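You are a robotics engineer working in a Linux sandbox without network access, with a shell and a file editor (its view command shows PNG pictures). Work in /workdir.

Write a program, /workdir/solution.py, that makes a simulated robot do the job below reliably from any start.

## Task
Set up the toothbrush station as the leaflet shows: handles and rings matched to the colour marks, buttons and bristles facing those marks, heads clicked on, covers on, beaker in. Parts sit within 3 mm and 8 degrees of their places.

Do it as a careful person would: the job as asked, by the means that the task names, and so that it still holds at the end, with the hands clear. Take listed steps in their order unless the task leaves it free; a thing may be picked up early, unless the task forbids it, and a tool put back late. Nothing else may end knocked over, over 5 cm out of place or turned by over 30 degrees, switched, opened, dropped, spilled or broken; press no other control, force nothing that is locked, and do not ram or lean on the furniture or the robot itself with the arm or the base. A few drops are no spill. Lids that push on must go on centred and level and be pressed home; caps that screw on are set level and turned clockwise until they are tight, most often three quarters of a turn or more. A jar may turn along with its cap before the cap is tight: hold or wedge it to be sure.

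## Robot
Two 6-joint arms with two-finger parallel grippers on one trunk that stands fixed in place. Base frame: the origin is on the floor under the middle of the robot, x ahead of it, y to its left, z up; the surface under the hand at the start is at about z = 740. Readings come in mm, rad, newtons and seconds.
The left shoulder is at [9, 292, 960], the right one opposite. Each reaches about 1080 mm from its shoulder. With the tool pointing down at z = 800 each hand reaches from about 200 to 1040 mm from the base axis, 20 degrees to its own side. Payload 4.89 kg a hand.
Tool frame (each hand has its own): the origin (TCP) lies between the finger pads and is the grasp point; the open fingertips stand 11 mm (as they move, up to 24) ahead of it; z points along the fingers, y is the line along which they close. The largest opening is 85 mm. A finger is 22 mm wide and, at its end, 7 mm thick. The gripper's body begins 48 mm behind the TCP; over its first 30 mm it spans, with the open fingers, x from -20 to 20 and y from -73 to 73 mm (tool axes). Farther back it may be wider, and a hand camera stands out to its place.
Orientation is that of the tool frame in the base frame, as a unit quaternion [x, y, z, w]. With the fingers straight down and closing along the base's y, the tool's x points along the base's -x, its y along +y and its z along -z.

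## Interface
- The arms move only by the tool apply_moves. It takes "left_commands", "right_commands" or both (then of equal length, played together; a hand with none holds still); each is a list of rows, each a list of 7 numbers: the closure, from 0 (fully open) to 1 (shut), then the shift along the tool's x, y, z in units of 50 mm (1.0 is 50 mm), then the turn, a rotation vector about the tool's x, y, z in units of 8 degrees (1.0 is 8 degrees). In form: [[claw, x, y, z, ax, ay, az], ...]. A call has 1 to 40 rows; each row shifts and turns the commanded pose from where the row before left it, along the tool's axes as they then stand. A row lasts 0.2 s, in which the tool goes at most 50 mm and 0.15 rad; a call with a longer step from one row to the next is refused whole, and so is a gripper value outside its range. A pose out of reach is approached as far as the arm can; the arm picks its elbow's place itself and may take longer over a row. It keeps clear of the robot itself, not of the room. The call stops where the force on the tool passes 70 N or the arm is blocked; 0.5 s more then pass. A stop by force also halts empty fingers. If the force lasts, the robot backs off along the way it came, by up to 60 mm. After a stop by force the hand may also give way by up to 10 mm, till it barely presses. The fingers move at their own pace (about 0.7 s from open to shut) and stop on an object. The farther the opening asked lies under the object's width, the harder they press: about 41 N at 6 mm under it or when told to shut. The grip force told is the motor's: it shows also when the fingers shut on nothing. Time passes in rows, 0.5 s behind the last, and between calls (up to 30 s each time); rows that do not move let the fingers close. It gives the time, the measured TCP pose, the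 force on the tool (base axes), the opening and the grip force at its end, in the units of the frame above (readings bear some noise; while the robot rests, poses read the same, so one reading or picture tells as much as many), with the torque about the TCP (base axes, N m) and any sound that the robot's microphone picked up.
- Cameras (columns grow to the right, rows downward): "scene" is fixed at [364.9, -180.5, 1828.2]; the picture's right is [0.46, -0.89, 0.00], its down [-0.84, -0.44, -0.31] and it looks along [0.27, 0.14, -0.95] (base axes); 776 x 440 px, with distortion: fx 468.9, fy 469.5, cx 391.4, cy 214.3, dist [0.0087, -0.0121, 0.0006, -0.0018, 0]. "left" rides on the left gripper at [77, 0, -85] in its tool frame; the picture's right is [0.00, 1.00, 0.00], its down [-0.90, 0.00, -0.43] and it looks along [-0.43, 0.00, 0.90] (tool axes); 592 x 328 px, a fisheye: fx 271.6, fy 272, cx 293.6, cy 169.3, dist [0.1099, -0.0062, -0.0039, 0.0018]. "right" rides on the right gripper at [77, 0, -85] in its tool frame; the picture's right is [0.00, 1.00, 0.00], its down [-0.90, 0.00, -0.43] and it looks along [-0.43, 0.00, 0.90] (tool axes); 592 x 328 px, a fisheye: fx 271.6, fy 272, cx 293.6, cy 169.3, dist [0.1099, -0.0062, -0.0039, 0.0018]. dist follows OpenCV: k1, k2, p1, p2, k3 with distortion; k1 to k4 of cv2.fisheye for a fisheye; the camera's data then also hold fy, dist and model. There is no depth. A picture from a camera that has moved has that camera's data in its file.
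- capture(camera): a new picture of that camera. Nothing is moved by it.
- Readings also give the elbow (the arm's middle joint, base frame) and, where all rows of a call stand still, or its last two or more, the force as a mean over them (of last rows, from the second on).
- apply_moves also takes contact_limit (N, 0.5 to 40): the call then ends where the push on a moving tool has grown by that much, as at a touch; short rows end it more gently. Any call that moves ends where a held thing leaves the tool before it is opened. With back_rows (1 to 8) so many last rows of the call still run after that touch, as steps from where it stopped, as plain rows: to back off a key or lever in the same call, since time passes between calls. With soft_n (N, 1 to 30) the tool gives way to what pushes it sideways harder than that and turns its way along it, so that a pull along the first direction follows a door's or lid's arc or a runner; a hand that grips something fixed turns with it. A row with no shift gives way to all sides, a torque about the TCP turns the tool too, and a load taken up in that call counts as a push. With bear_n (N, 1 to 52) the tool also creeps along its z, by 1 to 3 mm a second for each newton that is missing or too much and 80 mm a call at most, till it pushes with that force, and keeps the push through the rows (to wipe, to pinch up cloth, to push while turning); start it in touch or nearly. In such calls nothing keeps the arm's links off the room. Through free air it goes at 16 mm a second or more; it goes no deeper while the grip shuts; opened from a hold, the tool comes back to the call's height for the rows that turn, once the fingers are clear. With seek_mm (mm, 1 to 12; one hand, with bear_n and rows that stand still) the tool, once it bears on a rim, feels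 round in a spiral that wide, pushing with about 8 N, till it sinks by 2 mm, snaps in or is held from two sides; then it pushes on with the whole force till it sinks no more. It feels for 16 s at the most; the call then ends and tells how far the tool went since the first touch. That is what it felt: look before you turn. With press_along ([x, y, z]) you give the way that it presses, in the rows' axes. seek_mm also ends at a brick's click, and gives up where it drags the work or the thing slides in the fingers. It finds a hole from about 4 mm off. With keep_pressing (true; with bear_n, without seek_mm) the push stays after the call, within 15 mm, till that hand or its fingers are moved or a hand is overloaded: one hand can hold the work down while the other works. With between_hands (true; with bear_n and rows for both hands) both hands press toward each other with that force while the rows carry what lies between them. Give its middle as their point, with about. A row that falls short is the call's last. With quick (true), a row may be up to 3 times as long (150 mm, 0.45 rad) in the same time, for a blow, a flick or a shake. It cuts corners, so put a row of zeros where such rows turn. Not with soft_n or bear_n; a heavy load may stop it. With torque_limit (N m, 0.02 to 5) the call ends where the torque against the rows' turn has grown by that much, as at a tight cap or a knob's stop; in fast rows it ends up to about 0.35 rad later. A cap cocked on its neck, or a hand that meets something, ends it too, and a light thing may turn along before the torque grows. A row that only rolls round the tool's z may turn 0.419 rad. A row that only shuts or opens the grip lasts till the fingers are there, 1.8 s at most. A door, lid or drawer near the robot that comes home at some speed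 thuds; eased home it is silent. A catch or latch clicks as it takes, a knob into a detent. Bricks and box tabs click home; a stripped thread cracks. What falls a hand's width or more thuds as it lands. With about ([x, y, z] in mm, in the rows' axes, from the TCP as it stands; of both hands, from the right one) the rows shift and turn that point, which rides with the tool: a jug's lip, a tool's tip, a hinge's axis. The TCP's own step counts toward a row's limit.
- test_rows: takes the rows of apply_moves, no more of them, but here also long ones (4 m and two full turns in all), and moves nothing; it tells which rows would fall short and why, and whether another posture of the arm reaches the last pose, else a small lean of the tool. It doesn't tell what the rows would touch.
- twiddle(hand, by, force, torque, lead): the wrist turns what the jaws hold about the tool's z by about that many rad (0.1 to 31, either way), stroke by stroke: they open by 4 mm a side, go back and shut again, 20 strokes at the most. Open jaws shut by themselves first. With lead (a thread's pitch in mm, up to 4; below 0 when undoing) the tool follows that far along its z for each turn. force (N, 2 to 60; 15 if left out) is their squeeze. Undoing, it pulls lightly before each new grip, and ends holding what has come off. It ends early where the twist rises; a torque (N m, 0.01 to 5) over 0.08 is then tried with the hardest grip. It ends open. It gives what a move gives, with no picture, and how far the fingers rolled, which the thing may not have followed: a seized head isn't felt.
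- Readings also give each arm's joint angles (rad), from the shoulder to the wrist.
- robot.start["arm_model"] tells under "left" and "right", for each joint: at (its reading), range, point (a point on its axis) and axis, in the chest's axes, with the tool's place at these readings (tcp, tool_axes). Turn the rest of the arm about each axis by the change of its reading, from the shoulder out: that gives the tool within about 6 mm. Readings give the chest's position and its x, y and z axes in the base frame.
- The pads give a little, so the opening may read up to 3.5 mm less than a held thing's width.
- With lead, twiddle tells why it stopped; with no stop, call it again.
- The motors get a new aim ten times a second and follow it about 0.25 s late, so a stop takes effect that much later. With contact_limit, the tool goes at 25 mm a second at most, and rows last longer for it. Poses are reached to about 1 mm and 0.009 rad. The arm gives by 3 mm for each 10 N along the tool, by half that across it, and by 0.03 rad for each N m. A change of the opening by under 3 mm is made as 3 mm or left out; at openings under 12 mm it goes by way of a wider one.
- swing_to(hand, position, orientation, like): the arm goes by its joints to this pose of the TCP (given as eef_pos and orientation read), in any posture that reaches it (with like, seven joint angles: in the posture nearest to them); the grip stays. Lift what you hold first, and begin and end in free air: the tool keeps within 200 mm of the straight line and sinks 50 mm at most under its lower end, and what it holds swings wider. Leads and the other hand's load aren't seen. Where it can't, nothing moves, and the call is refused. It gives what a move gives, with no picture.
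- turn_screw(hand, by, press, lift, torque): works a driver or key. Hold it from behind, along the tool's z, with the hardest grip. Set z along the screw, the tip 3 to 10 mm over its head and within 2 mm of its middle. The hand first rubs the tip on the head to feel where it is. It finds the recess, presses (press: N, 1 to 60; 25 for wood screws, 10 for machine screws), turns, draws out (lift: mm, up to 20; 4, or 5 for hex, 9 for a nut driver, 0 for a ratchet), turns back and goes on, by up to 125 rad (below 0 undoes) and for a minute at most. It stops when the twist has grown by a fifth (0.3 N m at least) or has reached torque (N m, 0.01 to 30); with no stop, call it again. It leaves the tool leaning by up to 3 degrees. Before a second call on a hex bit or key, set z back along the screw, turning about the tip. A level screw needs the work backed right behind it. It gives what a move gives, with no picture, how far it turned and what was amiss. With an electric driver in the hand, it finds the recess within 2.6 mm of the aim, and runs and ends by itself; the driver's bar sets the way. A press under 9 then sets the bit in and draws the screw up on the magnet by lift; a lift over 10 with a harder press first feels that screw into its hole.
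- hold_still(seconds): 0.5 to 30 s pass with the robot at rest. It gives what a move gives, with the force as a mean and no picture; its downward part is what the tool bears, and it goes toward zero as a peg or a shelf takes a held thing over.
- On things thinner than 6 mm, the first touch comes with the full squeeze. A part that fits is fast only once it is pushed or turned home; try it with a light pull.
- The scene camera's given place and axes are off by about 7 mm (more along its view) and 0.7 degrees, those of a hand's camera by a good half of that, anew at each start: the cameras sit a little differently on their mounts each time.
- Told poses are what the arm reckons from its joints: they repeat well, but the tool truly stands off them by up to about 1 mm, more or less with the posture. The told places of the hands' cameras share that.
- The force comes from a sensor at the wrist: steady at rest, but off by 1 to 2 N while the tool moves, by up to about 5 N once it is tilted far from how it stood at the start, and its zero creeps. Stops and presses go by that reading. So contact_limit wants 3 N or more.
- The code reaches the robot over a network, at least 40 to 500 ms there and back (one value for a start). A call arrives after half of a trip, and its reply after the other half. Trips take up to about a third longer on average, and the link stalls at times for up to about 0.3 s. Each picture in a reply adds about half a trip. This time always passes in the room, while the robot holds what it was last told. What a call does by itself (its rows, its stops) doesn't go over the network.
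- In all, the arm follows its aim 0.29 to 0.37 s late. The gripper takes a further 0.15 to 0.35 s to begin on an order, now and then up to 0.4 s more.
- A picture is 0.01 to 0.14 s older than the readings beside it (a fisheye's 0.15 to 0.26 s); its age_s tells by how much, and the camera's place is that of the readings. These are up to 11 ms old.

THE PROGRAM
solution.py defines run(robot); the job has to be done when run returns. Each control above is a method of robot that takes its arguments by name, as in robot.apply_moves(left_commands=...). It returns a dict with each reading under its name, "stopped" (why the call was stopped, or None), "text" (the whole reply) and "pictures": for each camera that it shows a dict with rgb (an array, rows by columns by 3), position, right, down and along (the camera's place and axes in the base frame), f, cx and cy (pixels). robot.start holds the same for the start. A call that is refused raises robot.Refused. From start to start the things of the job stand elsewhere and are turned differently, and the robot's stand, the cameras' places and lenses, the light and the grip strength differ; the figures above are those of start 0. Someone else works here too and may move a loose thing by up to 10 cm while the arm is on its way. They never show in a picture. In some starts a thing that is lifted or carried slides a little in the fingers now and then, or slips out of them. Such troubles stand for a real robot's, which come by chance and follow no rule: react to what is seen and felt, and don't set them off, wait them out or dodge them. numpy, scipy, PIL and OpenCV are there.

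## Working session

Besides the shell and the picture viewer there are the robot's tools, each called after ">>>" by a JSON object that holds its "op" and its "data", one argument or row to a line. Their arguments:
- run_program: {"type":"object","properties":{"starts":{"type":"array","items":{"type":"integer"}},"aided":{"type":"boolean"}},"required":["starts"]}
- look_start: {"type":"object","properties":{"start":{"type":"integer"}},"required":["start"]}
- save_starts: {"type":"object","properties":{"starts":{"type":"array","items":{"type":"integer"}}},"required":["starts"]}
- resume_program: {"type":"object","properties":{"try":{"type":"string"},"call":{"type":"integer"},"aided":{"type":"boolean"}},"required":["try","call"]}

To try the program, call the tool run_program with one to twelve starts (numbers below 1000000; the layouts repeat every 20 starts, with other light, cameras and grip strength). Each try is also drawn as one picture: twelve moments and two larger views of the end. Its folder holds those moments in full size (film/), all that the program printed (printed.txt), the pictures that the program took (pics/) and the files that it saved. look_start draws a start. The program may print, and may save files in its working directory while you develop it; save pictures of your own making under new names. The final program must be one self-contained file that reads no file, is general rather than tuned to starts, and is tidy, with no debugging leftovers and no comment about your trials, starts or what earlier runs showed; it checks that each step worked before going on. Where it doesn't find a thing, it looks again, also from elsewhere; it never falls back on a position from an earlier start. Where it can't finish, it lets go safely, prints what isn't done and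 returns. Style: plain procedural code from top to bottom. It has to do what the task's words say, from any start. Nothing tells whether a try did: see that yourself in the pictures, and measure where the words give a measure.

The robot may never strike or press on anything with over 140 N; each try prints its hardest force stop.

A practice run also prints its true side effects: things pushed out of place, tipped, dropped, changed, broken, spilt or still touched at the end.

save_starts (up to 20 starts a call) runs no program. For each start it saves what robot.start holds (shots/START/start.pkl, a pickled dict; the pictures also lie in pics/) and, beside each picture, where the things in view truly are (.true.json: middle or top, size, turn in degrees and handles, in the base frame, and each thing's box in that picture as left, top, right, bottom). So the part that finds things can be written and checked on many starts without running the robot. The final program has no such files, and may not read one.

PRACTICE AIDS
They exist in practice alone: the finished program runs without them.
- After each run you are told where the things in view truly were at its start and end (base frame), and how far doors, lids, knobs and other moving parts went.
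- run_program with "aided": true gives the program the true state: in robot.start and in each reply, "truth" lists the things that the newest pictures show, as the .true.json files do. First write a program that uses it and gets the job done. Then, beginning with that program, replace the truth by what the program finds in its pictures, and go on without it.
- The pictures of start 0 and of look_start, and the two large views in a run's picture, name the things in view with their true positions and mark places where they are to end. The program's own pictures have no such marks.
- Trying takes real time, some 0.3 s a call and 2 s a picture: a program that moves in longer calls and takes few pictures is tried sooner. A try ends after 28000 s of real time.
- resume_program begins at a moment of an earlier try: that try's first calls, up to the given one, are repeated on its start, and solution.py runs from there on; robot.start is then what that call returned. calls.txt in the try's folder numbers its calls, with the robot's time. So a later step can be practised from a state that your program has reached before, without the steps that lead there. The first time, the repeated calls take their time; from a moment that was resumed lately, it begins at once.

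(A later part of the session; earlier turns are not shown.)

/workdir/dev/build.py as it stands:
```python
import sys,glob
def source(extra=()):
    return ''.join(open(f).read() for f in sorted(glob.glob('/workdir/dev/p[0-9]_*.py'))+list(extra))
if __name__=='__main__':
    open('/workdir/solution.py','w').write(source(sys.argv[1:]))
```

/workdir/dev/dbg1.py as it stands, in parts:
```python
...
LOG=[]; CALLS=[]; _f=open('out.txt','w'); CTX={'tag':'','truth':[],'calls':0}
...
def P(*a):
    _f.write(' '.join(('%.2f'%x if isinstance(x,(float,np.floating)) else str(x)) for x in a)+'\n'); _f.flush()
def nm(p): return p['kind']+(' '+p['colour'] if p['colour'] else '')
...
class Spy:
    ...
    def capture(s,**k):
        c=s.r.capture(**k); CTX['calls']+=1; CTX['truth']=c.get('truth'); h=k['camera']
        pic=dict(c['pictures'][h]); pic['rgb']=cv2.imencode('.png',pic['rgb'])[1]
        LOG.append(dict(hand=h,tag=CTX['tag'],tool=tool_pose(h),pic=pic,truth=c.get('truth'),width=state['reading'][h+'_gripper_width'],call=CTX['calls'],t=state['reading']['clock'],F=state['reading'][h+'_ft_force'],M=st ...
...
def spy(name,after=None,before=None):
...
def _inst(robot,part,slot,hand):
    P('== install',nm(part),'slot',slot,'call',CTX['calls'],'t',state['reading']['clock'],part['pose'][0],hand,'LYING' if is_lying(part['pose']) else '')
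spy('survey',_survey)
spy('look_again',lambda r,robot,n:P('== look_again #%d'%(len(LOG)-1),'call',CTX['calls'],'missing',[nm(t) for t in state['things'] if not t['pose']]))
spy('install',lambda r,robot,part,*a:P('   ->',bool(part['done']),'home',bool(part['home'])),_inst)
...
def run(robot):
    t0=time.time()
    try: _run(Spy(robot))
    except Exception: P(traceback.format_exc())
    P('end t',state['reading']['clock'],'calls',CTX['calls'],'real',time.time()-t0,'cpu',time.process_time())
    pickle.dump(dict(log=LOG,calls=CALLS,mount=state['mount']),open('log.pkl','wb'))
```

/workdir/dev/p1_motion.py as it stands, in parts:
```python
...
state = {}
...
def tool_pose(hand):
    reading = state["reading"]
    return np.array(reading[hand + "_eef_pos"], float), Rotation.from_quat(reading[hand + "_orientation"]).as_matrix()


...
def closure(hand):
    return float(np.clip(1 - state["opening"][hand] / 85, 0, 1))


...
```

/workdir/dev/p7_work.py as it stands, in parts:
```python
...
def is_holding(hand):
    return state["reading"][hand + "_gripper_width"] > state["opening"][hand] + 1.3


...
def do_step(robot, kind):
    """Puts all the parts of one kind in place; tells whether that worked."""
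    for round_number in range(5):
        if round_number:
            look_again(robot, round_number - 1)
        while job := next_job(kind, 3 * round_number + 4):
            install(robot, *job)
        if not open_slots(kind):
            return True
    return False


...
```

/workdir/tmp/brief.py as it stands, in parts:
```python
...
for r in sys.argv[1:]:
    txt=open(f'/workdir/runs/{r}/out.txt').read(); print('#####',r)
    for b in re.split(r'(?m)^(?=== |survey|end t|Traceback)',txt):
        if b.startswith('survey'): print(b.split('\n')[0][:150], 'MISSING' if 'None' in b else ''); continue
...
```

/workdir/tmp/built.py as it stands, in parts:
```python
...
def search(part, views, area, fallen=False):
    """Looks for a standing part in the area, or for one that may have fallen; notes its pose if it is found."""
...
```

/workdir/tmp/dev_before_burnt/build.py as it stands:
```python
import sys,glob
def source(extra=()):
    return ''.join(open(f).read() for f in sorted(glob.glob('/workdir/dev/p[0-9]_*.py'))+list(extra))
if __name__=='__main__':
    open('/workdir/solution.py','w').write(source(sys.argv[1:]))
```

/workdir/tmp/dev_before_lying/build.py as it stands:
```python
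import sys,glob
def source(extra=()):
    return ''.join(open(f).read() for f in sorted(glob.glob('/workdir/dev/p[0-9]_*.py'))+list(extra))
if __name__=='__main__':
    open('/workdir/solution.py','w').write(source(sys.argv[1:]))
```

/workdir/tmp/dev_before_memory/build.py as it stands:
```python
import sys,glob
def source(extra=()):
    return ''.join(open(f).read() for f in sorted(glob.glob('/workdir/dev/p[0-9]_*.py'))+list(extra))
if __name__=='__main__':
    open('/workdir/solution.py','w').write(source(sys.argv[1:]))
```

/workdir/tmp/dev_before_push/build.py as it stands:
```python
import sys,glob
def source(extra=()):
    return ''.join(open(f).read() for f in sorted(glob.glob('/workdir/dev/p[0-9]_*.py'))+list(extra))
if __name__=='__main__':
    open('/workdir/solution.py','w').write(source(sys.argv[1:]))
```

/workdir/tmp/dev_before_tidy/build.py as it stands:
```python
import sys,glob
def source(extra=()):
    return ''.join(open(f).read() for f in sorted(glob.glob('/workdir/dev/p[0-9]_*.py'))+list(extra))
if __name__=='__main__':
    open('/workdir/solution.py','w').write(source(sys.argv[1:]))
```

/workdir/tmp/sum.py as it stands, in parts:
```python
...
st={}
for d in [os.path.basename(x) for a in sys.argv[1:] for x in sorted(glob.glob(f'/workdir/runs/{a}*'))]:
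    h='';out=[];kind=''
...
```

```bash
cd /workdir && python3 - <<'EOF'
def sub(f,a,b,n=1):
    s=open(f).read(); assert s.count(a)==n,(f,a,s.count(a)); open(f,'w').write(s.replace(a,b))
sub('dev/p7_work.py','for round_number in range(5):','for round_number in range(12):')
sub('dev/dbg1.py',"pic=dict(c['pictures'][h]); pic['rgb']=cv2.imencode('.png',pic['rgb'])[1]","pic=dict(c['pictures'][h],rgb=None)")
sub('dev/dbg1.py',"spy('look_again',lambda r,robot,n:P('== look_again #%d'%(len(LOG)-1),'call',CTX['calls'],'missing',[nm(t) for t in state['things'] if not t['pose']]))",
"spy('look_again',lambda r,robot,n:P('== look_again #%d'%(len(LOG)-1),'call',CTX['calls'],'missing',[nm(t) for t in state['things'] if not t['pose']]),lambda robot,n:pickle.dump(dict(state,held_view=None,reading={k:v for k,v in state['reading'].items() if k!='pictures'},clear=np.float16(np.minimum(state['clear'],9))),open('state_%d.pkl'%CTX['calls'],'wb')))")
sub('dev/dbg1.py',"    pickle.dump(dict(log=LOG","    pickle.dump(dict(log=LOG")
EOF
cat > dev/t_slip2.py <<'EOF'


RATE={'handle':0.4,'cover':0.45,'beaker':0.3,'ring':0.1,'head':0.1}; MOST={'handle':4,'cover':5,'beaker':1,'ring':1,'head':1}
_travel=travel; _play=play
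def travel(robot,hand,place,axes,hanging=0.0):
    rng=CTX.setdefault('rng',np.random.default_rng(int(robot.start['pictures']['left']['rgb'].sum())))
    kind=state['holding'] and state['holding'][0]['kind']
    if hanging and kind and is_holding(hand) and MOST[kind] and rng.random()<RATE[kind]: CTX['drop_at']=int(rng.integers(1,15)); MOST[kind]-=1
    r=_travel(robot,hand,place,axes,hanging); CTX['drop_at']=None
    return r
def play(robot,hand,rows,**o):
    n=CTX.get('drop_at')
    if n is None or state['holding'][1]['hand']!=hand: return _play(robot,hand,rows,**o)
    part,plan,_=state['holding']; n=max(0,min(n,len(rows)-8)); wide=1-(plan['width']+7)/85; CTX['drop_at']=None
    _play(robot,hand,rows[:n]+[[wide]+r[1:] for r in rows[n:n+4]]+[[wide,0,0,0,0,0,0]]*2)
    _play(robot,hand,[[closure(hand),0,0,0,0,0,0]])
    P('  FORCED',nm(part),'at',tool_pose(hand)[0].round())
    return 'dropped'
EOF
cat > tmp/story.py <<'EOF'
# story.py RUN.. : one compact line per try about the installs that were not plain successes
import sys,re,glob
for d in sorted(sum((glob.glob(f'/workdir/runs/{a}*') for a in sys.argv[1:]),[])):
    txt=open(d+'/out.txt').read(); o=[]
    for b in re.split(r'(?m)^(?=== |survey|end t|Traceback)',txt):
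        if b.startswith('Traceback'): o.append(b[-400:])
        if b.startswith('== look_again'): m=re.search(r'call (\d+) missing (.*)',b); o.append('L'+('' if m[2]=='[]' else f'{m[1]}{m[2]}'))
        if b.startswith('end t'): o.append('END '+re.search(r'calls \d+',b)[0])
        if not b.startswith('== install'): continue
        m=re.match(r'== install (\w+)( \w+)? slot \d call (\d+)',b); s=m[1][:2]+(m[2] or ' ')[1:2]
        f=[]
        if 'LYING' in b: f.append('_')
        if re.search(r'check #\d+ 0 ',b): f.append('unseen'+m[3])
        if re.search(r'pick #\d+ None',b): f.append('miss'+m[3])
        if 'push #' in b: f.append('push'+m[3]+('STOP' if 'STOPPED' in b else ''))
        if 'FORCED' in b: f.append('F')
        elif 'left the tool' in b: f.append('SLIP')
        if 'lowered' in b and 'False' in re.findall(r'lowered #\d+ (\w+)',b)[:1]: f.append('nofit'+m[3])
        p=re.search(r'put_down #\d+ \[.*\] (\w+)',b)
        if p: f.append('laid' if p[1]=='True' else 'stood')
        if 'true_up' in b: f.append('trued')
        for w in re.findall(r'!! call (\d+).*',b):
            l=re.search(rf'!! call {w} .*',b)[0]
            if 'left the tool' not in l and ('stopped' in l or 'block' in l): f.append('!!'+w)
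        if '-> True' in b: 
            if f: o.append(s+':'+','.join(f)+',ok')
        else: o.append(s+':'+(','.join(f) or 'no'+m[3]))
    print(d.split('/')[-1],' '.join(o), open(d+'/printed.txt').read().replace('\n',' ')[:80])
EOF
python3 dev/build.py dev/dbg1.py dev/t_slip2.py; df -h /workdir | tail -1
```

```text
/dev/vda        252G   16G   67G  19% /
```

>>> {"op": "run_program", "data": {
  "starts": [100,101,102,103,104,105,106,107,108,109],
  "aided": true
}}

```text
start 100: the program ran to its end; ended at 2393 s after 1042 calls; force stops 0; side effects: none; picture: runs/036_start100/film.png
truly, at the start (base frame, mm): charging base middle [552.0, -123.0, 757.0], turned -37.0 degrees; green brush handle middle [609.0, 42.0, 814.0], turned 41.0 degrees; green ring middle [526.0, 142.0, 744.0], turned -73.0 degrees; clear brush cover middle [760.0, -373.0, 782.0], turned -142.0 degrees; orange brush handle middle [695.0, 406.0, 814.0], turned -121.0 degrees; orange ring middle [606.0, 449.0, 744.0], turned 129.0 degrees; clear brush cover middle [730.0, -421.0, 782.0], turned -94.0 degrees; purple brush handle middle [538.0, 92.0, 814.0], turned -80.0 degrees; purple ring middle [666.0, 52.0, 744.0], turned -85.0 degrees; clear brush cover middle [750.0, -154.0, 782.0], turned -66.0 degrees; pink brush handle middle [842.0, -68.0, 814.0], turned -14.0 degrees; pink ring middle [767.0, 167.0, 744.0], turned 62.0 degrees; clear brush cover middle [823.0, -431.0, 782.0], turned 92.0 degrees; teal rinse beaker middle [751.0, -258.0, 781.0], turned 98.0 degrees; brush head middle [642.0, -307.0, 783.0], turned -69.0 degrees; brush head middle [638.0, -361.0, 783.0], turned -134.0 degrees
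truly, at the end (base frame, mm): charging base middle [552.0, -123.0, 757.0], turned -37.0 degrees; green brush handle middle [460.0, -53.0, 828.0], turned -36.0 degrees; green ring middle [526.0, 142.0, 744.0], turned -73.0 degrees; clear brush cover middle [760.0, -373.0, 782.0], turned -142.0 degrees; orange brush handle middle [698.0, 248.0, 775.0], turned -52.0 degrees; orange ring middle [606.0, 449.0, 744.0], turned 129.0 degrees; clear brush cover middle [730.0, -421.0, 782.0], turned -94.0 degrees; purple brush handle middle [548.0, -120.0, 828.0], turned -35.0 degrees; purple ring middle [666.0, 52.0, 744.0], turned -85.0 degrees; clear brush cover middle [726.0, -114.0, 753.0], turned 41.0 degrees; pink brush handle middle [814.0, -138.0, 756.0], turned -165.0 degrees; pink ring middle [767.0, 167.0, 744.0], turned 62.0 degrees; clear brush cover middle [823.0, -431.0, 782.0], turned 92.0 degrees; teal rinse beaker middle [730.0, -178.0, 781.0], turned 74.0 degrees; brush head middle [642.0, -307.0, 783.0], turned -69.0 degrees; brush head middle [638.0, -361.0, 783.0], turned -134.0 degrees
Not done: 2 handle(s) not in place.
Not done: 4 ring(s) not in place.
Not done: 4 head(s) not in place.
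Not done: 4 cover(s) not in place.
Not done: 1 beaker(s) not in place.

start 101: the program ran to its end; ended at 2332 s after 1127 calls; force stops 0; side effects: none; picture: runs/036_start101/film.png
truly, at the start (base frame, mm): charging base middle [643.0, 166.0, 757.0], turned 170.0 degrees; green brush handle middle [482.0, 421.0, 814.0], turned 91.0 degrees; green ring middle [903.0, 426.0, 744.0], turned -108.0 degrees; clear brush cover middle [605.0, -178.0, 782.0], turned 135.0 degrees; orange brush handle middle [539.0, 474.0, 814.0], turned -102.0 degrees; orange ring middle [638.0, 487.0, 744.0], turned -158.0 degrees; clear brush cover middle [844.0, 43.0, 782.0], turned 107.0 degrees; purple brush handle middle [647.0, 324.0, 814.0], turned -124.0 degrees; purple ring middle [683.0, 586.0, 744.0], turned -87.0 degrees; clear brush cover middle [599.0, -317.0, 782.0], turned -18.0 degrees; pink brush handle middle [619.0, 389.0, 814.0], turned -174.0 degrees; pink ring middle [677.0, -7.0, 744.0], turned 114.0 degrees; clear brush cover middle [752.0, -386.0, 782.0], turned -111.0 degrees; teal rinse beaker middle [533.0, -134.0, 781.0], turned -113.0 degrees; brush head middle [741.0, -134.0, 783.0], turned -62.0 degrees; brush head middle [744.0, -188.0, 783.0], turned -127.0 degrees
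truly, at the end (base frame, mm): charging base middle [643.0, 166.0, 757.0], turned 170.0 degrees; green brush handle middle [756.0, 145.0, 828.0], turned 171.0 degrees; green ring middle [757.0, 145.0, 876.0], turned -123.0 degrees; clear brush cover middle [757.0, 145.0, 914.0], turned 125.0 degrees; orange brush handle middle [702.0, 156.0, 828.0], turned 170.0 degrees; orange ring middle [702.0, 156.0, 876.0], turned -168.0 degrees; clear brush cover middle [702.0, 155.0, 914.0], turned 111.0 degrees; purple brush handle middle [648.0, 165.0, 828.0], turned 169.0 degrees; purple ring middle [648.0, 165.0, 876.0], turned -96.0 degrees; clear brush cover middle [649.0, 165.0, 914.0], turned 152.0 degrees; pink brush handle middle [594.0, 175.0, 828.0], turned 169.0 degrees; pink ring middle [594.0, 175.0, 876.0], turned 110.0 degrees; clear brush cover middle [594.0, 175.0, 914.0], turned 170.0 degrees; teal rinse beaker middle [533.0, 186.0, 803.0], turned -123.0 degrees; brush head middle [756.0, 146.0, 916.0], turned 169.0 degrees; brush head middle [702.0, 156.0, 916.0], turned 171.0 degrees

start 102: the program ran to its end; ended at 2909 s after 1349 calls; force stops 0; side effects: tb cover0 on the floor; picture: runs/036_start102/film.png
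truly, at the start (base frame, mm): charging base middle [638.0, 85.0, 757.0], turned -93.0 degrees; green brush handle middle [812.0, 173.0, 814.0], turned 68.0 degrees; green ring middle [437.0, 445.0, 744.0], turned 146.0 degrees; clear brush cover middle [673.0, -106.0, 782.0], turned -107.0 degrees; orange brush handle middle [813.0, 294.0, 814.0], turned 72.0 degrees; orange ring middle [730.0, 22.0, 744.0], turned 17.0 degrees; clear brush cover middle [730.0, -159.0, 782.0], turned 106.0 degrees; purple brush handle middle [539.0, 176.0, 814.0], turned -145.0 degrees; purple ring middle [500.0, 118.0, 744.0], turned 10.0 degrees; clear brush cover middle [791.0, -250.0, 782.0], turned -163.0 degrees; pink brush handle middle [744.0, 115.0, 814.0], turned 138.0 degrees; pink ring middle [747.0, 228.0, 744.0], turned -117.0 degrees; clear brush cover middle [527.0, -281.0, 782.0], turned 37.0 degrees; teal rinse beaker middle [495.0, -14.0, 781.0], turned 4.0 degrees; brush head middle [627.0, -197.0, 783.0], turned -58.0 degrees; brush head middle [634.0, -250.0, 783.0], turned -123.0 degrees
truly, at the end (base frame, mm): charging base middle [638.0, 85.0, 757.0], turned -93.0 degrees; green brush handle middle [645.0, 199.0, 828.0], turned -93.0 degrees; green ring middle [645.0, 199.0, 876.0], turned 53.0 degrees; orange brush handle middle [642.0, 145.0, 828.0], turned -94.0 degrees; orange ring middle [641.0, 144.0, 876.0], turned -105.0 degrees; clear brush cover middle [639.0, 90.0, 914.0], turned 31.0 degrees; purple brush handle middle [639.0, 90.0, 828.0], turned -95.0 degrees; purple ring middle [639.0, 90.0, 876.0], turned -83.0 degrees; clear brush cover middle [645.0, 199.0, 914.0], turned 103.0 degrees; pink brush handle middle [635.0, 36.0,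 828.0], turned -95.0 degrees; pink ring middle [635.0, 36.0, 876.0], turned -117.0 degrees; clear brush cover middle [641.0, 144.0, 914.0], turned -48.0 degrees; teal rinse beaker middle [491.0, -14.0, 781.0], turned -1.0 degrees; brush head middle [645.0, 199.0, 916.0], turned -94.0 degrees; brush head middle [641.0, 145.0, 916.0], turned -93.0 degrees; brush head middle [638.0, 90.0, 916.0], turned -94.0 degrees
Not done: 1 cover(s) not in place.
Not done: 1 beaker(s) not in place.

start 103: the program ran to its end; ended at 2240 s after 1079 calls; force stops 0; side effects: none; picture: runs/036_start103/film.png
truly, at the start (base frame, mm): charging base middle [560.0, 65.0, 757.0], turned -74.0 degrees; green brush handle middle [641.0, 312.0, 814.0], turned -118.0 degrees; green ring middle [739.0, 17.0, 744.0], turned 32.0 degrees; clear brush cover middle [513.0, -234.0, 782.0], turned -99.0 degrees; orange brush handle middle [830.0, 226.0, 814.0], turned 113.0 degrees; orange ring middle [949.0, 319.0, 744.0], turned 108.0 degrees; clear brush cover middle [762.0, -179.0, 782.0], turned -59.0 degrees; purple brush handle middle [541.0, 261.0, 814.0], turned 4.0 degrees; purple ring middle [704.0, 205.0, 744.0], turned -9.0 degrees; clear brush cover middle [800.0, -348.0, 782.0], turned 79.0 degrees; pink brush handle middle [804.0, 522.0, 814.0], turned 105.0 degrees; pink ring middle [815.0, 405.0, 744.0], turned 0.0 degrees; clear brush cover middle [812.0, -197.0, 782.0], turned -7.0 degrees; teal rinse beaker middle [773.0, -73.0, 781.0], turned -60.0 degrees; brush head middle [664.0, -139.0, 783.0], turned -62.0 degrees; brush head middle [666.0, -193.0, 783.0], turned -127.0 degrees
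truly, at the end (base frame, mm): charging base middle [560.0, 63.0, 757.0], turned -74.0 degrees; green brush handle middle [528.0, 174.0, 828.0], turned -75.0 degrees; green ring middle [739.0, 17.0, 744.0], turned 32.0 degrees; clear brush cover middle [513.0, -234.0, 782.0], turned -99.0 degrees; orange brush handle middle [544.0, 121.0, 828.0], turned -75.0 degrees; orange ring middle [949.0, 319.0, 744.0], turned 108.0 degrees; clear brush cover middle [762.0, -179.0, 782.0], turned -59.0 degrees; purple brush handle middle [557.0, 295.0, 756.0], turned -173.0 degrees; purple ring middle [704.0, 205.0, 744.0], turned -9.0 degrees; clear brush cover middle [800.0, -348.0, 782.0], turned 79.0 degrees; pink brush handle middle [574.0, 16.0, 828.0], turned -73.0 degrees; pink ring middle [815.0, 405.0, 744.0], turned 0.0 degrees; clear brush cover middle [812.0, -197.0, 782.0], turned -7.0 degrees; teal rinse beaker middle [773.0, -73.0, 781.0], turned -60.0 degrees; brush head middle [664.0, -139.0, 783.0], turned -62.0 degrees; brush head middle [666.0, -193.0, 783.0], turned -127.0 degrees
Not done: 1 handle(s) not in place.
Not done: 4 ring(s) not in place.
Not done: 4 head(s) not in place.
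Not done: 4 cover(s) not in place.
Not done: 1 beaker(s) not in place.

start 104: the program ran to its end; ended at 4742 s after 1893 calls; force stops 0; side effects: none; picture: runs/036_start104/film.png
truly, at the start (base frame, mm): charging base middle [543.0, 5.0, 757.0], turned -87.0 degrees; green brush handle middle [522.0, 493.0, 814.0], turned -136.0 degrees; green ring middle [601.0, 507.0, 744.0], turned 17.0 degrees; clear brush cover middle [770.0, -293.0, 782.0], turned 1.0 degrees; orange brush handle middle [686.0, 127.0, 814.0], turned -137.0 degrees; orange ring middle [464.0, 458.0, 744.0], turned -90.0 degrees; clear brush cover middle [695.0, -51.0, 782.0], turned -127.0 degrees; purple brush handle middle [700.0, 43.0, 814.0], turned -139.0 degrees; purple ring middle [705.0, 195.0, 744.0], turned -8.0 degrees; clear brush cover middle [750.0, -155.0, 782.0], turned -77.0 degrees; pink brush handle middle [527.0, 347.0, 814.0], turned 118.0 degrees; pink ring middle [631.0, 65.0, 744.0], turned 151.0 degrees; clear brush cover middle [410.0, -447.0, 782.0], turned -8.0 degrees; teal rinse beaker middle [767.0, -50.0, 781.0], turned 77.0 degrees; brush head middle [610.0, -247.0, 783.0], turned -84.0 degrees; brush head middle [592.0, -299.0, 783.0], turned -149.0 degrees
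truly, at the end (base frame, mm): charging base middle [543.0, 5.0, 757.0], turned -87.0 degrees; green brush handle middle [537.0, 119.0, 828.0], turned -88.0 degrees; green ring middle [536.0, 120.0, 876.0], turned -10.0 degrees; clear brush cover middle [540.0, 65.0, 914.0], turned -86.0 degrees; orange brush handle middle [540.0, 64.0, 828.0], turned -88.0 degrees; orange ring middle [540.0, 65.0, 876.0], turned 9.0 degrees; clear brush cover middle [536.0, 120.0, 914.0], turned 146.0 degrees; purple brush handle middle [542.0, 10.0, 828.0], turned -88.0 degrees; purple ring middle [541.0, 10.0, 876.0], turned -99.0 degrees; clear brush cover middle [541.0, 10.0, 914.0], turned 88.0 degrees; pink brush handle middle [545.0, -45.0, 828.0], turned -85.0 degrees; pink ring middle [545.0, -45.0, 876.0], turned -99.0 degrees; clear brush cover middle [581.0, -136.0, 787.0], turned 160.0 degrees; teal rinse beaker middle [772.0, -50.0, 781.0], turned 77.0 degrees; brush head middle [539.0, 64.0, 916.0], turned -87.0 degrees; brush head middle [545.0, -45.0, 916.0], turned -86.0 degrees
Not done: 1 cover(s) not in place.
Not done: 1 beaker(s) not in place.

start 105: the program ran to its end; ended at 2553 s after 1219 calls; force stops 0; side effects: none; picture: runs/036_start105/film.png
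truly, at the start (base frame, mm): charging base middle [492.0, 25.0, 757.0], turned 90.0 degrees; green brush handle middle [630.0, 137.0, 814.0], turned 20.0 degrees; green ring middle [768.0, 79.0, 744.0], turned -135.0 degrees; clear brush cover middle [795.0, -241.0, 782.0], turned 1.0 degrees; orange brush handle middle [812.0, 245.0, 814.0], turned 55.0 degrees; orange ring middle [541.0, 355.0, 744.0], turned -19.0 degrees; clear brush cover middle [522.0, -413.0, 782.0], turned -109.0 degrees; purple brush handle middle [698.0, 56.0, 814.0], turned 38.0 degrees; purple ring middle [536.0, 289.0, 744.0], turned 54.0 degrees; clear brush cover middle [475.0, -213.0, 782.0], turned 85.0 degrees; pink brush handle middle [742.0, 415.0, 814.0], turned -78.0 degrees; pink ring middle [583.0, -24.0, 744.0], turned -159.0 degrees; clear brush cover middle [335.0, -159.0, 782.0], turned 93.0 degrees; teal rinse beaker middle [782.0, -121.0, 781.0], turned -41.0 degrees; brush head middle [585.0, -186.0, 783.0], turned -74.0 degrees; brush head middle [576.0, -239.0, 783.0], turned -139.0 degrees
truly, at the end (base frame, mm): charging base middle [492.0, 25.0, 757.0], turned 90.0 degrees; green brush handle middle [493.0, -90.0, 828.0], turned 90.0 degrees; green ring middle [493.0, -90.0, 876.0], turned -40.0 degrees; clear brush cover middle [492.0, 20.0, 914.0], turned 91.0 degrees; orange brush handle middle [493.0, -35.0, 828.0], turned 88.0 degrees; orange ring middle [493.0, -35.0, 876.0], turned 68.0 degrees; clear brush cover middle [1048.0, -295.0, 753.0], turned 117.0 degrees; purple brush handle middle [492.0, 20.0, 828.0], turned 89.0 degrees; purple ring middle [492.0, 20.0, 876.0], turned 146.0 degrees; clear brush cover middle [492.0, 76.0, 914.0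], turned 175.0 degrees; pink brush handle middle [492.0, 75.0, 828.0], turned 89.0 degrees; pink ring middle [492.0, 76.0, 876.0], turned 102.0 degrees; clear brush cover middle [493.0, -90.0, 914.0], turned -162.0 degrees; teal rinse beaker middle [782.0, -121.0, 781.0], turned -41.0 degrees; brush head middle [493.0, -90.0, 916.0], turned 90.0 degrees; brush head middle [493.0, 75.0, 916.0], turned 92.0 degrees
Not done: 1 cover(s) not in place.
Not done: 1 beaker(s) not in place.

start 106: the program ran to its end; ended at 10518 s after 6197 calls; force stops 0; side effects: none; picture: runs/036_start106/film.png
truly, at the start (base frame, mm): charging base middle [606.0, -14.0, 757.0], turned -141.0 degrees; green brush handle middle [797.0, 37.0, 814.0], turned -119.0 degrees; green ring middle [889.0, 241.0, 744.0], turned 121.0 degrees; clear brush cover middle [865.0, 7.0, 782.0], turned 157.0 degrees; orange brush handle middle [834.0, 304.0, 814.0], turned -131.0 degrees; orange ring middle [920.0, 288.0, 744.0], turned -52.0 degrees; clear brush cover middle [795.0, -46.0, 782.0], turned 127.0 degrees; purple brush handle middle [704.0, 358.0, 814.0], turned -150.0 degrees; purple ring middle [602.0, 156.0, 744.0], turned 74.0 degrees; clear brush cover middle [617.0, -208.0, 782.0], turned 139.0 degrees; pink brush handle middle [802.0, 109.0, 814.0], turned 3.0 degrees; pink ring middle [895.0, 93.0, 744.0], turned 139.0 degrees; clear brush cover middle [946.0, -298.0, 782.0], turned 85.0 degrees; teal rinse beaker middle [912.0, -220.0, 781.0], turned -9.0 degrees; brush head middle [687.0, -244.0, 783.0], turned -62.0 degrees; brush head middle [690.0, -298.0, 783.0], turned -127.0 degrees
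truly, at the end (base frame, mm): charging base middle [606.0, -14.0, 757.0], turned -141.0 degrees; green brush handle middle [695.0, 57.0, 828.0], turned -137.0 degrees; green ring middle [695.0, 57.0, 876.0], turned -18.0 degrees; clear brush cover middle [567.0, -46.0, 914.0], turned -35.0 degrees; orange brush handle middle [654.0, 23.0, 828.0], turned -144.0 degrees; orange ring middle [653.0, 23.0, 876.0], turned 160.0 degrees; clear brush cover middle [544.0, 148.0, 782.0], turned 45.0 degrees; purple brush handle middle [630.0, 551.0, 755.0], turned 119.0 degrees; purple ring middle [712.0, 597.0, 752.0], turned -59.0 degrees; clear brush cover middle [695.0, 57.0, 914.0], turned 42.0 degrees; pink brush handle middle [567.0, -45.0, 828.0], turned -143.0 degrees; pink ring middle [567.0, -46.0, 876.0], turned 0.0 degrees; clear brush cover middle [612.0, -10.0, 796.0], turned 114.0 degrees; teal rinse beaker middle [912.0, -220.0, 781.0], turned -9.0 degrees; brush head middle [707.0, 595.0, 755.0], turned 109.0 degrees; brush head middle [653.0, 24.0, 916.0], turned -142.0 degrees
Not done: 1 cover(s) not in place.
Not done: 1 beaker(s) not in place.

start 107: the program ran to its end; ended at 2834 s after 1397 calls; force stops 0; side effects: tb purple was dropped, not set down; picture: runs/036_start107/film.png
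truly, at the start (base frame, mm): charging base middle [721.0, 79.0, 757.0], turned -175.0 degrees; green brush handle middle [875.0, 462.0, 814.0], turned 60.0 degrees; green ring middle [547.0, 296.0, 744.0], turned 9.0 degrees; clear brush cover middle [839.0, -97.0, 782.0], turned 93.0 degrees; orange brush handle middle [913.0, 167.0, 814.0], turned -43.0 degrees; orange ring middle [912.0, 375.0, 744.0], turned 18.0 degrees; clear brush cover middle [675.0, -36.0, 782.0], turned -12.0 degrees; purple brush handle middle [653.0, 337.0, 814.0], turned -4.0 degrees; purple ring middle [649.0, 205.0, 744.0], turned 71.0 degrees; clear brush cover middle [913.0, 106.0, 782.0], turned 134.0 degrees; pink brush handle middle [613.0, 401.0, 814.0], turned 90.0 degrees; pink ring middle [875.0, 301.0, 744.0], turned -140.0 degrees; clear brush cover middle [833.0, -153.0, 782.0], turned 63.0 degrees; teal rinse beaker middle [932.0, -237.0, 781.0], turned -107.0 degrees; brush head middle [668.0, -118.0, 783.0], turned -60.0 degrees; brush head middle [673.0, -172.0, 783.0], turned -125.0 degrees
truly, at the end (base frame, mm): charging base middle [721.0, 79.0, 757.0], turned -175.0 degrees; green brush handle middle [836.0, 89.0, 828.0], turned -173.0 degrees; green ring middle [836.0, 88.0, 876.0], turned 16.0 degrees; clear brush cover middle [671.0, 74.0, 914.0], turned 112.0 degrees; orange brush handle middle [780.0, 85.0, 828.0], turned -174.0 degrees; orange ring middle [780.0, 85.0, 876.0], turned 28.0 degrees; clear brush cover middle [836.0, 88.0, 914.0], turned -7.0 degrees; purple brush handle middle [726.0, 80.0, 828.0], turned -176.0 degrees; purple ring middle [726.0, 80.0, 876.0], turned 73.0 degrees; clear brush cover middle [726.0, 80.0, 914.0],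 turned 170.0 degrees; pink brush handle middle [671.0, 75.0, 828.0], turned -175.0 degrees; pink ring middle [671.0, 75.0, 876.0], turned -139.0 degrees; clear brush cover middle [780.0, 85.0, 914.0], turned 67.0 degrees; teal rinse beaker middle [611.0, 69.0, 803.0], turned -124.0 degrees; brush head middle [671.0, 75.0, 916.0], turned -172.0 degrees; brush head middle [836.0, 90.0, 916.0], turned -175.0 degrees

start 108: the program ran to its end; ended at 2517 s after 1257 calls; force stops 0; side effects: none; picture: runs/036_start108/film.png
truly, at the start (base frame, mm): charging base middle [557.0, -14.0, 757.0], turned 123.0 degrees; green brush handle middle [529.0, 199.0, 814.0], turned 122.0 degrees; green ring middle [592.0, 227.0, 744.0], turned -22.0 degrees; clear brush cover middle [788.0, -84.0, 782.0], turned -27.0 degrees; orange brush handle middle [413.0, 327.0, 814.0], turned 26.0 degrees; orange ring middle [572.0, 339.0, 744.0], turned -88.0 degrees; clear brush cover middle [733.0, -76.0, 782.0], turned 83.0 degrees; purple brush handle middle [819.0, 79.0, 814.0], turned -46.0 degrees; purple ring middle [516.0, 376.0, 744.0], turned -64.0 degrees; clear brush cover middle [799.0, -316.0, 782.0], turned -107.0 degrees; pink brush handle middle [870.0, 318.0, 814.0], turned -134.0 degrees; pink ring middle [418.0, 217.0, 744.0], turned 1.0 degrees; clear brush cover middle [613.0, -476.0, 782.0], turned 75.0 degrees; teal rinse beaker middle [804.0, -201.0, 781.0], turned -19.0 degrees; brush head middle [688.0, -240.0, 783.0], turned -103.0 degrees; brush head middle [654.0, -283.0, 783.0], turned -168.0 degrees
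truly, at the end (base frame, mm): charging base middle [557.0, -14.0, 757.0], turned 123.0 degrees; green brush handle middle [619.0, -111.0, 828.0], turned 122.0 degrees; green ring middle [619.0, -111.0, 876.0], turned 54.0 degrees; clear brush cover middle [619.0, -111.0, 914.0], turned 95.0 degrees; orange brush handle middle [589.0, -64.0, 828.0], turned 122.0 degrees; orange ring middle [590.0, -64.0, 876.0], turned -143.0 degrees; clear brush cover middle [590.0, -64.0, 914.0], turned 136.0 degrees; purple brush handle middle [560.0, -18.0, 828.0], turned 124.0 degrees; purple ring middle [560.0, -18.0, 876.0], turned -120.0 degrees; clear brush cover middle [530.0, 28.0, 914.0], turned 16.0 degrees; pink brush handle middle [531.0, 28.0, 828.0], turned 121.0 degrees; pink ring middle [530.0, 28.0, 876.0], turned -53.0 degrees; clear brush cover middle [560.0, -18.0, 914.0], turned 158.0 degrees; teal rinse beaker middle [497.0, 79.0, 803.0], turned -77.0 degrees; brush head middle [531.0, 28.0, 916.0], turned 124.0 degrees; brush head middle [619.0, -110.0, 916.0], turned 122.0 degrees

start 109: the program ran to its end; ended at 3322 s after 1681 calls; force stops 0; side effects: none; picture: runs/036_start109/film.png
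truly, at the start (base frame, mm): charging base middle [466.0, 30.0, 757.0], turned -93.0 degrees; green brush handle middle [739.0, 81.0, 814.0], turned 61.0 degrees; green ring middle [823.0, 461.0, 744.0], turned 179.0 degrees; clear brush cover middle [469.0, -181.0, 782.0], turned 126.0 degrees; orange brush handle middle [646.0, 220.0, 814.0], turned 162.0 degrees; orange ring middle [581.0, 224.0, 744.0], turned 38.0 degrees; clear brush cover middle [688.0, -81.0, 782.0], turned 120.0 degrees; purple brush handle middle [834.0, 96.0, 814.0], turned 122.0 degrees; purple ring middle [519.0, 374.0, 744.0], turned -109.0 degrees; clear brush cover middle [800.0, -128.0, 782.0], turned -138.0 degrees; pink brush handle middle [624.0, 111.0, 814.0], turned 62.0 degrees; pink ring middle [531.0, 240.0, 744.0], turned -75.0 degrees; clear brush cover middle [400.0, -250.0, 782.0], turned -126.0 degrees; teal rinse beaker middle [788.0, -369.0, 781.0], turned 157.0 degrees; brush head middle [622.0, -31.0, 783.0], turned -75.0 degrees; brush head middle [612.0, -85.0, 783.0], turned -140.0 degrees
truly, at the end (base frame, mm): charging base middle [466.0, 30.0, 757.0], turned -93.0 degrees; green brush handle middle [472.0, 145.0, 828.0], turned -93.0 degrees; clear brush cover middle [469.0, 90.0, 914.0], turned 102.0 degrees; orange brush handle middle [469.0, 90.0, 828.0], turned -93.0 degrees; orange ring middle [469.0, 90.0, 876.0], turned -60.0 degrees; clear brush cover middle [463.0, -19.0, 914.0], turned 25.0 degrees; purple brush handle middle [466.0, 35.0, 828.0], turned -93.0 degrees; purple ring middle [466.0, 35.0, 876.0], turned 157.0 degrees; clear brush cover middle [472.0, 146.0, 914.0], turned 130.0 degrees; pink brush handle middle [464.0, -20.0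, 828.0], turned -92.0 degrees; pink ring middle [463.0, -19.0, 876.0], turned -171.0 degrees; clear brush cover middle [429.0, -13.0, 787.0], turned -176.0 degrees; teal rinse beaker middle [788.0, -369.0, 781.0], turned 157.0 degrees; brush head middle [463.0, -20.0, 916.0], turned -95.0 degrees; brush head middle [469.0, 90.0, 916.0], turned -90.0 degrees; brush head middle [472.0, 145.0, 916.0], turned -93.0 degrees
Not done: 1 cover(s) not in place.
Not done: 1 beaker(s) not in place.
```

```bash
cd /workdir && python3 dev/build.py
python3 tmp/story.py 036 | cut -c1-900; grep -c FORCED runs/036_*/out.txt | cut -d_ -f2 | tr '\n' ' '
```

```text
036_start100 hao:F hap:F L189['handle orange'] hap:_,miss189 hap:_,laid hap:_,miss226 hap:_,push243 hap:_,miss257 hap:_,miss275 L322['handle orange'] hap:_,push322 hap:_,miss336 hap:_,miss352 L398['handle orange'] hap:_,push398 hap:_,miss412 hap:_,miss428 L470['handle orange'] hap:_,push470 hap:_,miss484 hap:_,miss500 L546['handle orange'] hap:_,push546 hap:_,miss560 hap:_,miss576 L618['handle orange'] hap:_,push618 hap:_,miss632 hap:_,miss648 L694['handle orange'] hap:_,push694 hap:_,miss708 hap:_,miss724 L766['handle orange'] hap:_,push766 hap:_,miss780 hap:_,miss796 L842['handle orange'] hap:_,push842 hap:_,miss857 hap:_,miss873 L920['handle orange'] hap:_,push920 hap:_,miss933 hap:_,miss949 L993['handle orange'] hap:_,push993 hap:_,miss1007 hap:_,miss1023 END calls 1042 Not done: 2 handle(s) not in place. Not done: 4 ring(s) not in place. Not done: 
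036_start101 co:F L co:_,laid co:_,F L co:_,stood co:F L833['cover'] L859['cover'] L co:_,laid co:_,F L co:_,F L co:_,laid co:_,stood END calls 1127 
036_start102 hag:F hao:F L hao:_,stood hag:_,laid hag:_,stood he:F L he:_,stood co:F co:F co:F L826['cover', 'cover'] co:_,stood co:F L895['cover'] co:_,laid co:_,stood co:F co:_,push958 co:_,stood L1070['cover'] co:_,stood L1166['cover'] L1192['cover'] L1218['cover'] L1244['cover'] L1270['cover'] L1296['cover'] L1322['cover'] L1348['cover'] END calls 1349 Not done: 1 cover(s) not in place. Not done: 1 beaker(s) not in place. 
036_start103 hag:SLIP hap:F L hap:F L hap:_,laid hap:_,stood hap:F L hap:_,miss363 hap:_,miss378 hap:_,push394 hap:_,miss408 hap:_,miss424 hap:_,push440STOP hap:_,miss454 hap:_,miss470 L hap:_,push514STOP hap:_,miss526 hap:_,miss543 L hap:_,push588STOP hap:_,miss600 hap:_,miss617 L hap:_,push662STOP hap:_,miss674 hap:_,miss691 L hap:_,push736STOP hap:_,miss748 hap:_,miss765 L hap:_,push810STOP hap:_,miss822 hap:_,miss839 L hap:_,push884STOP hap:_,miss896 hap:_,miss913 L hap:_,push958STOP hap:_,miss970 hap:_,miss987 L hap:_,push1032STOP hap:_,miss1044 hap:_,miss1061 END calls 1079 Not done: 1 handle(s) not in place. Not done: 4 ring(s) not in place. Not done: 
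036_start104 hap:F hap:F L188['head'] hap:_,laid hap:_,F L hap:_,push294 hap:_,stood hap:F L378['ring orange'] hap:_,laid hap:_,stood L he:F L he:_,stood co:F co:F L997['cover'] co:_,F L1043['cover'] co:_,laid co:_,F L co:_,F co:_,unseen1130 L co:_,stood co:_,push1228STOP co:_,miss1240 co:_,push1255STOP co:_,miss1267 co:_,push1282STOP co:_,miss1294 co:_,push1309STOP co:_,miss1321 co:_,push1336STOP co:_,miss1348 co:_,push1363STOP co:_,miss1375 co:_,push1390STOP co:_,miss1402 L co:_,push1445STOP co:_,miss1456 co:_,push1471STOP L co:_,miss1511 co:_,push1525STOP co:_,miss1537 L co:_,push1580STOP co:_,miss1591 co:_,push1606STOP L co:_,miss1646 co:_,push1660STOP co:_,miss1672 L co:_,push1715STOP co:_,miss1726 co:_,push1741STOP L co:_,miss1781 co:_,push1795STOP co:_,miss1807 L co:_,push1850STOP co:_,miss1861 co:_,miss1876 END calls 1893 Not done: 1 cover(s) not in place. Not done: 1 beaker(s) n
036_start105 hao:F L co:F co:F L681['cover'] co:_,push681 co:_,laid co:_,F L co:_,stood co:F co:_,unseen805 L839['cover'] co:_,stood co:F L907['cover'] co:_,stood L co:_,unseen1038 L1070['cover'] L1096['cover'] L1122['cover'] L1148['cover'] L1174['cover'] L co:_,miss1200 co:unseen1210 END calls 1219 Not done: 1 cover(s) not in place. Not done: 1 beaker(s) not in place. 
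036_start106 hap:F L hap:_,SLIP L hap:_,F L hap:_,laid hap:_,stood rip:F L rip:_,laid rip:_,stood he:stood co:F co:F co:F co:_,stood co:F L co:_,F co:_,laid co:_,laid co:_,stood co:_,stood co:nofit1081,stood co:nofit1157,stood co:_,stood co:nofit1258,stood co:nofit1334,stood co:nofit1413,stood co:nofit1489,stood co:nofit1567,stood co:nofit1643,stood L co:_,stood co:nofit1848,stood co:nofit1923,stood co:nofit1999,stood co:nofit2075,stood co:nofit2152,stood co:nofit2228,stood L co:nofit2331,stood co:nofit2406,stood co:nofit2482,stood co:nofit2558,stood co:nofit2635,stood co:nofit2711,stood L co:nofit2814,stood co:nofit2889,stood co:nofit2965,stood co:nofit3041,stood co:nofit3118,stood co:nofit3194,stood L co:nofit3297,stood co:nofit3372,stood co:nofit3448,stood co:nofit3524,stood co:nofit3601,stood co:nofit3677,stood L co:nofit3780,stood co:nofit3855,stood co:nofit3931,stood co:nofit4007,s
036_start107 hap:F L hap:_,laid hap:_,F L hap:_,push270 hap:_,laid hap:_,F L hap:_,stood hap:F L hap:_,miss419 hap:_,miss434 hap:_,push450 hap:_,miss464 hap:_,miss480 hap:_,push496 hap:_,miss510 hap:_,miss526 L hap:_,push570 hap:_,miss583 hap:_,miss599 L hap:_,push639 hap:_,stood he:stood he:F L he:_,laid he:_,stood co:F L END calls 1397 
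036_start108 hap:F L hap:_,F L hap:_,laid hap:_,F L hap:_,F L hap:_,push371 hap:_,stood rig:F L he:F L he:_,push795 he:_,stood co:F co:F L co:_,stood co:_,stood co:F L END calls 1257 
036_start109 hao:F hap:F hap:F,nofit125 L227['head'] hap:_,laid hap:_,stood hap:nofit306,stood hap:_,F L hap:_,laid hap:_,stood he:F he:no787 he:trued,ok L he:_,stood he:laid he:_,stood he:no944 he:trued,ok co:F co:F co:F L co:_,stood co:F co:_,laid co:_,stood co:_,unseen1301 L co:_,stood co:_,F L1454['cover'] L1480['cover'] L1506['cover'] L co:_,unseen1532 L1564['cover'] L co:_,unseen1590 L co:_,unseen1622 L1654['cover'] L1680['cover'] END calls 1681 Not done: 1 cover(s) not in place. Not done: 1 beaker(s) not in place. 
start100/out.txt:2 start101/out.txt:5 start102/out.txt:8 start103/out.txt:3 start104/out.txt:10 start105/out.txt:6 start106/out.txt:8 start107/out.txt:6 start108/out.txt:9 start109/out.txt:10 
```

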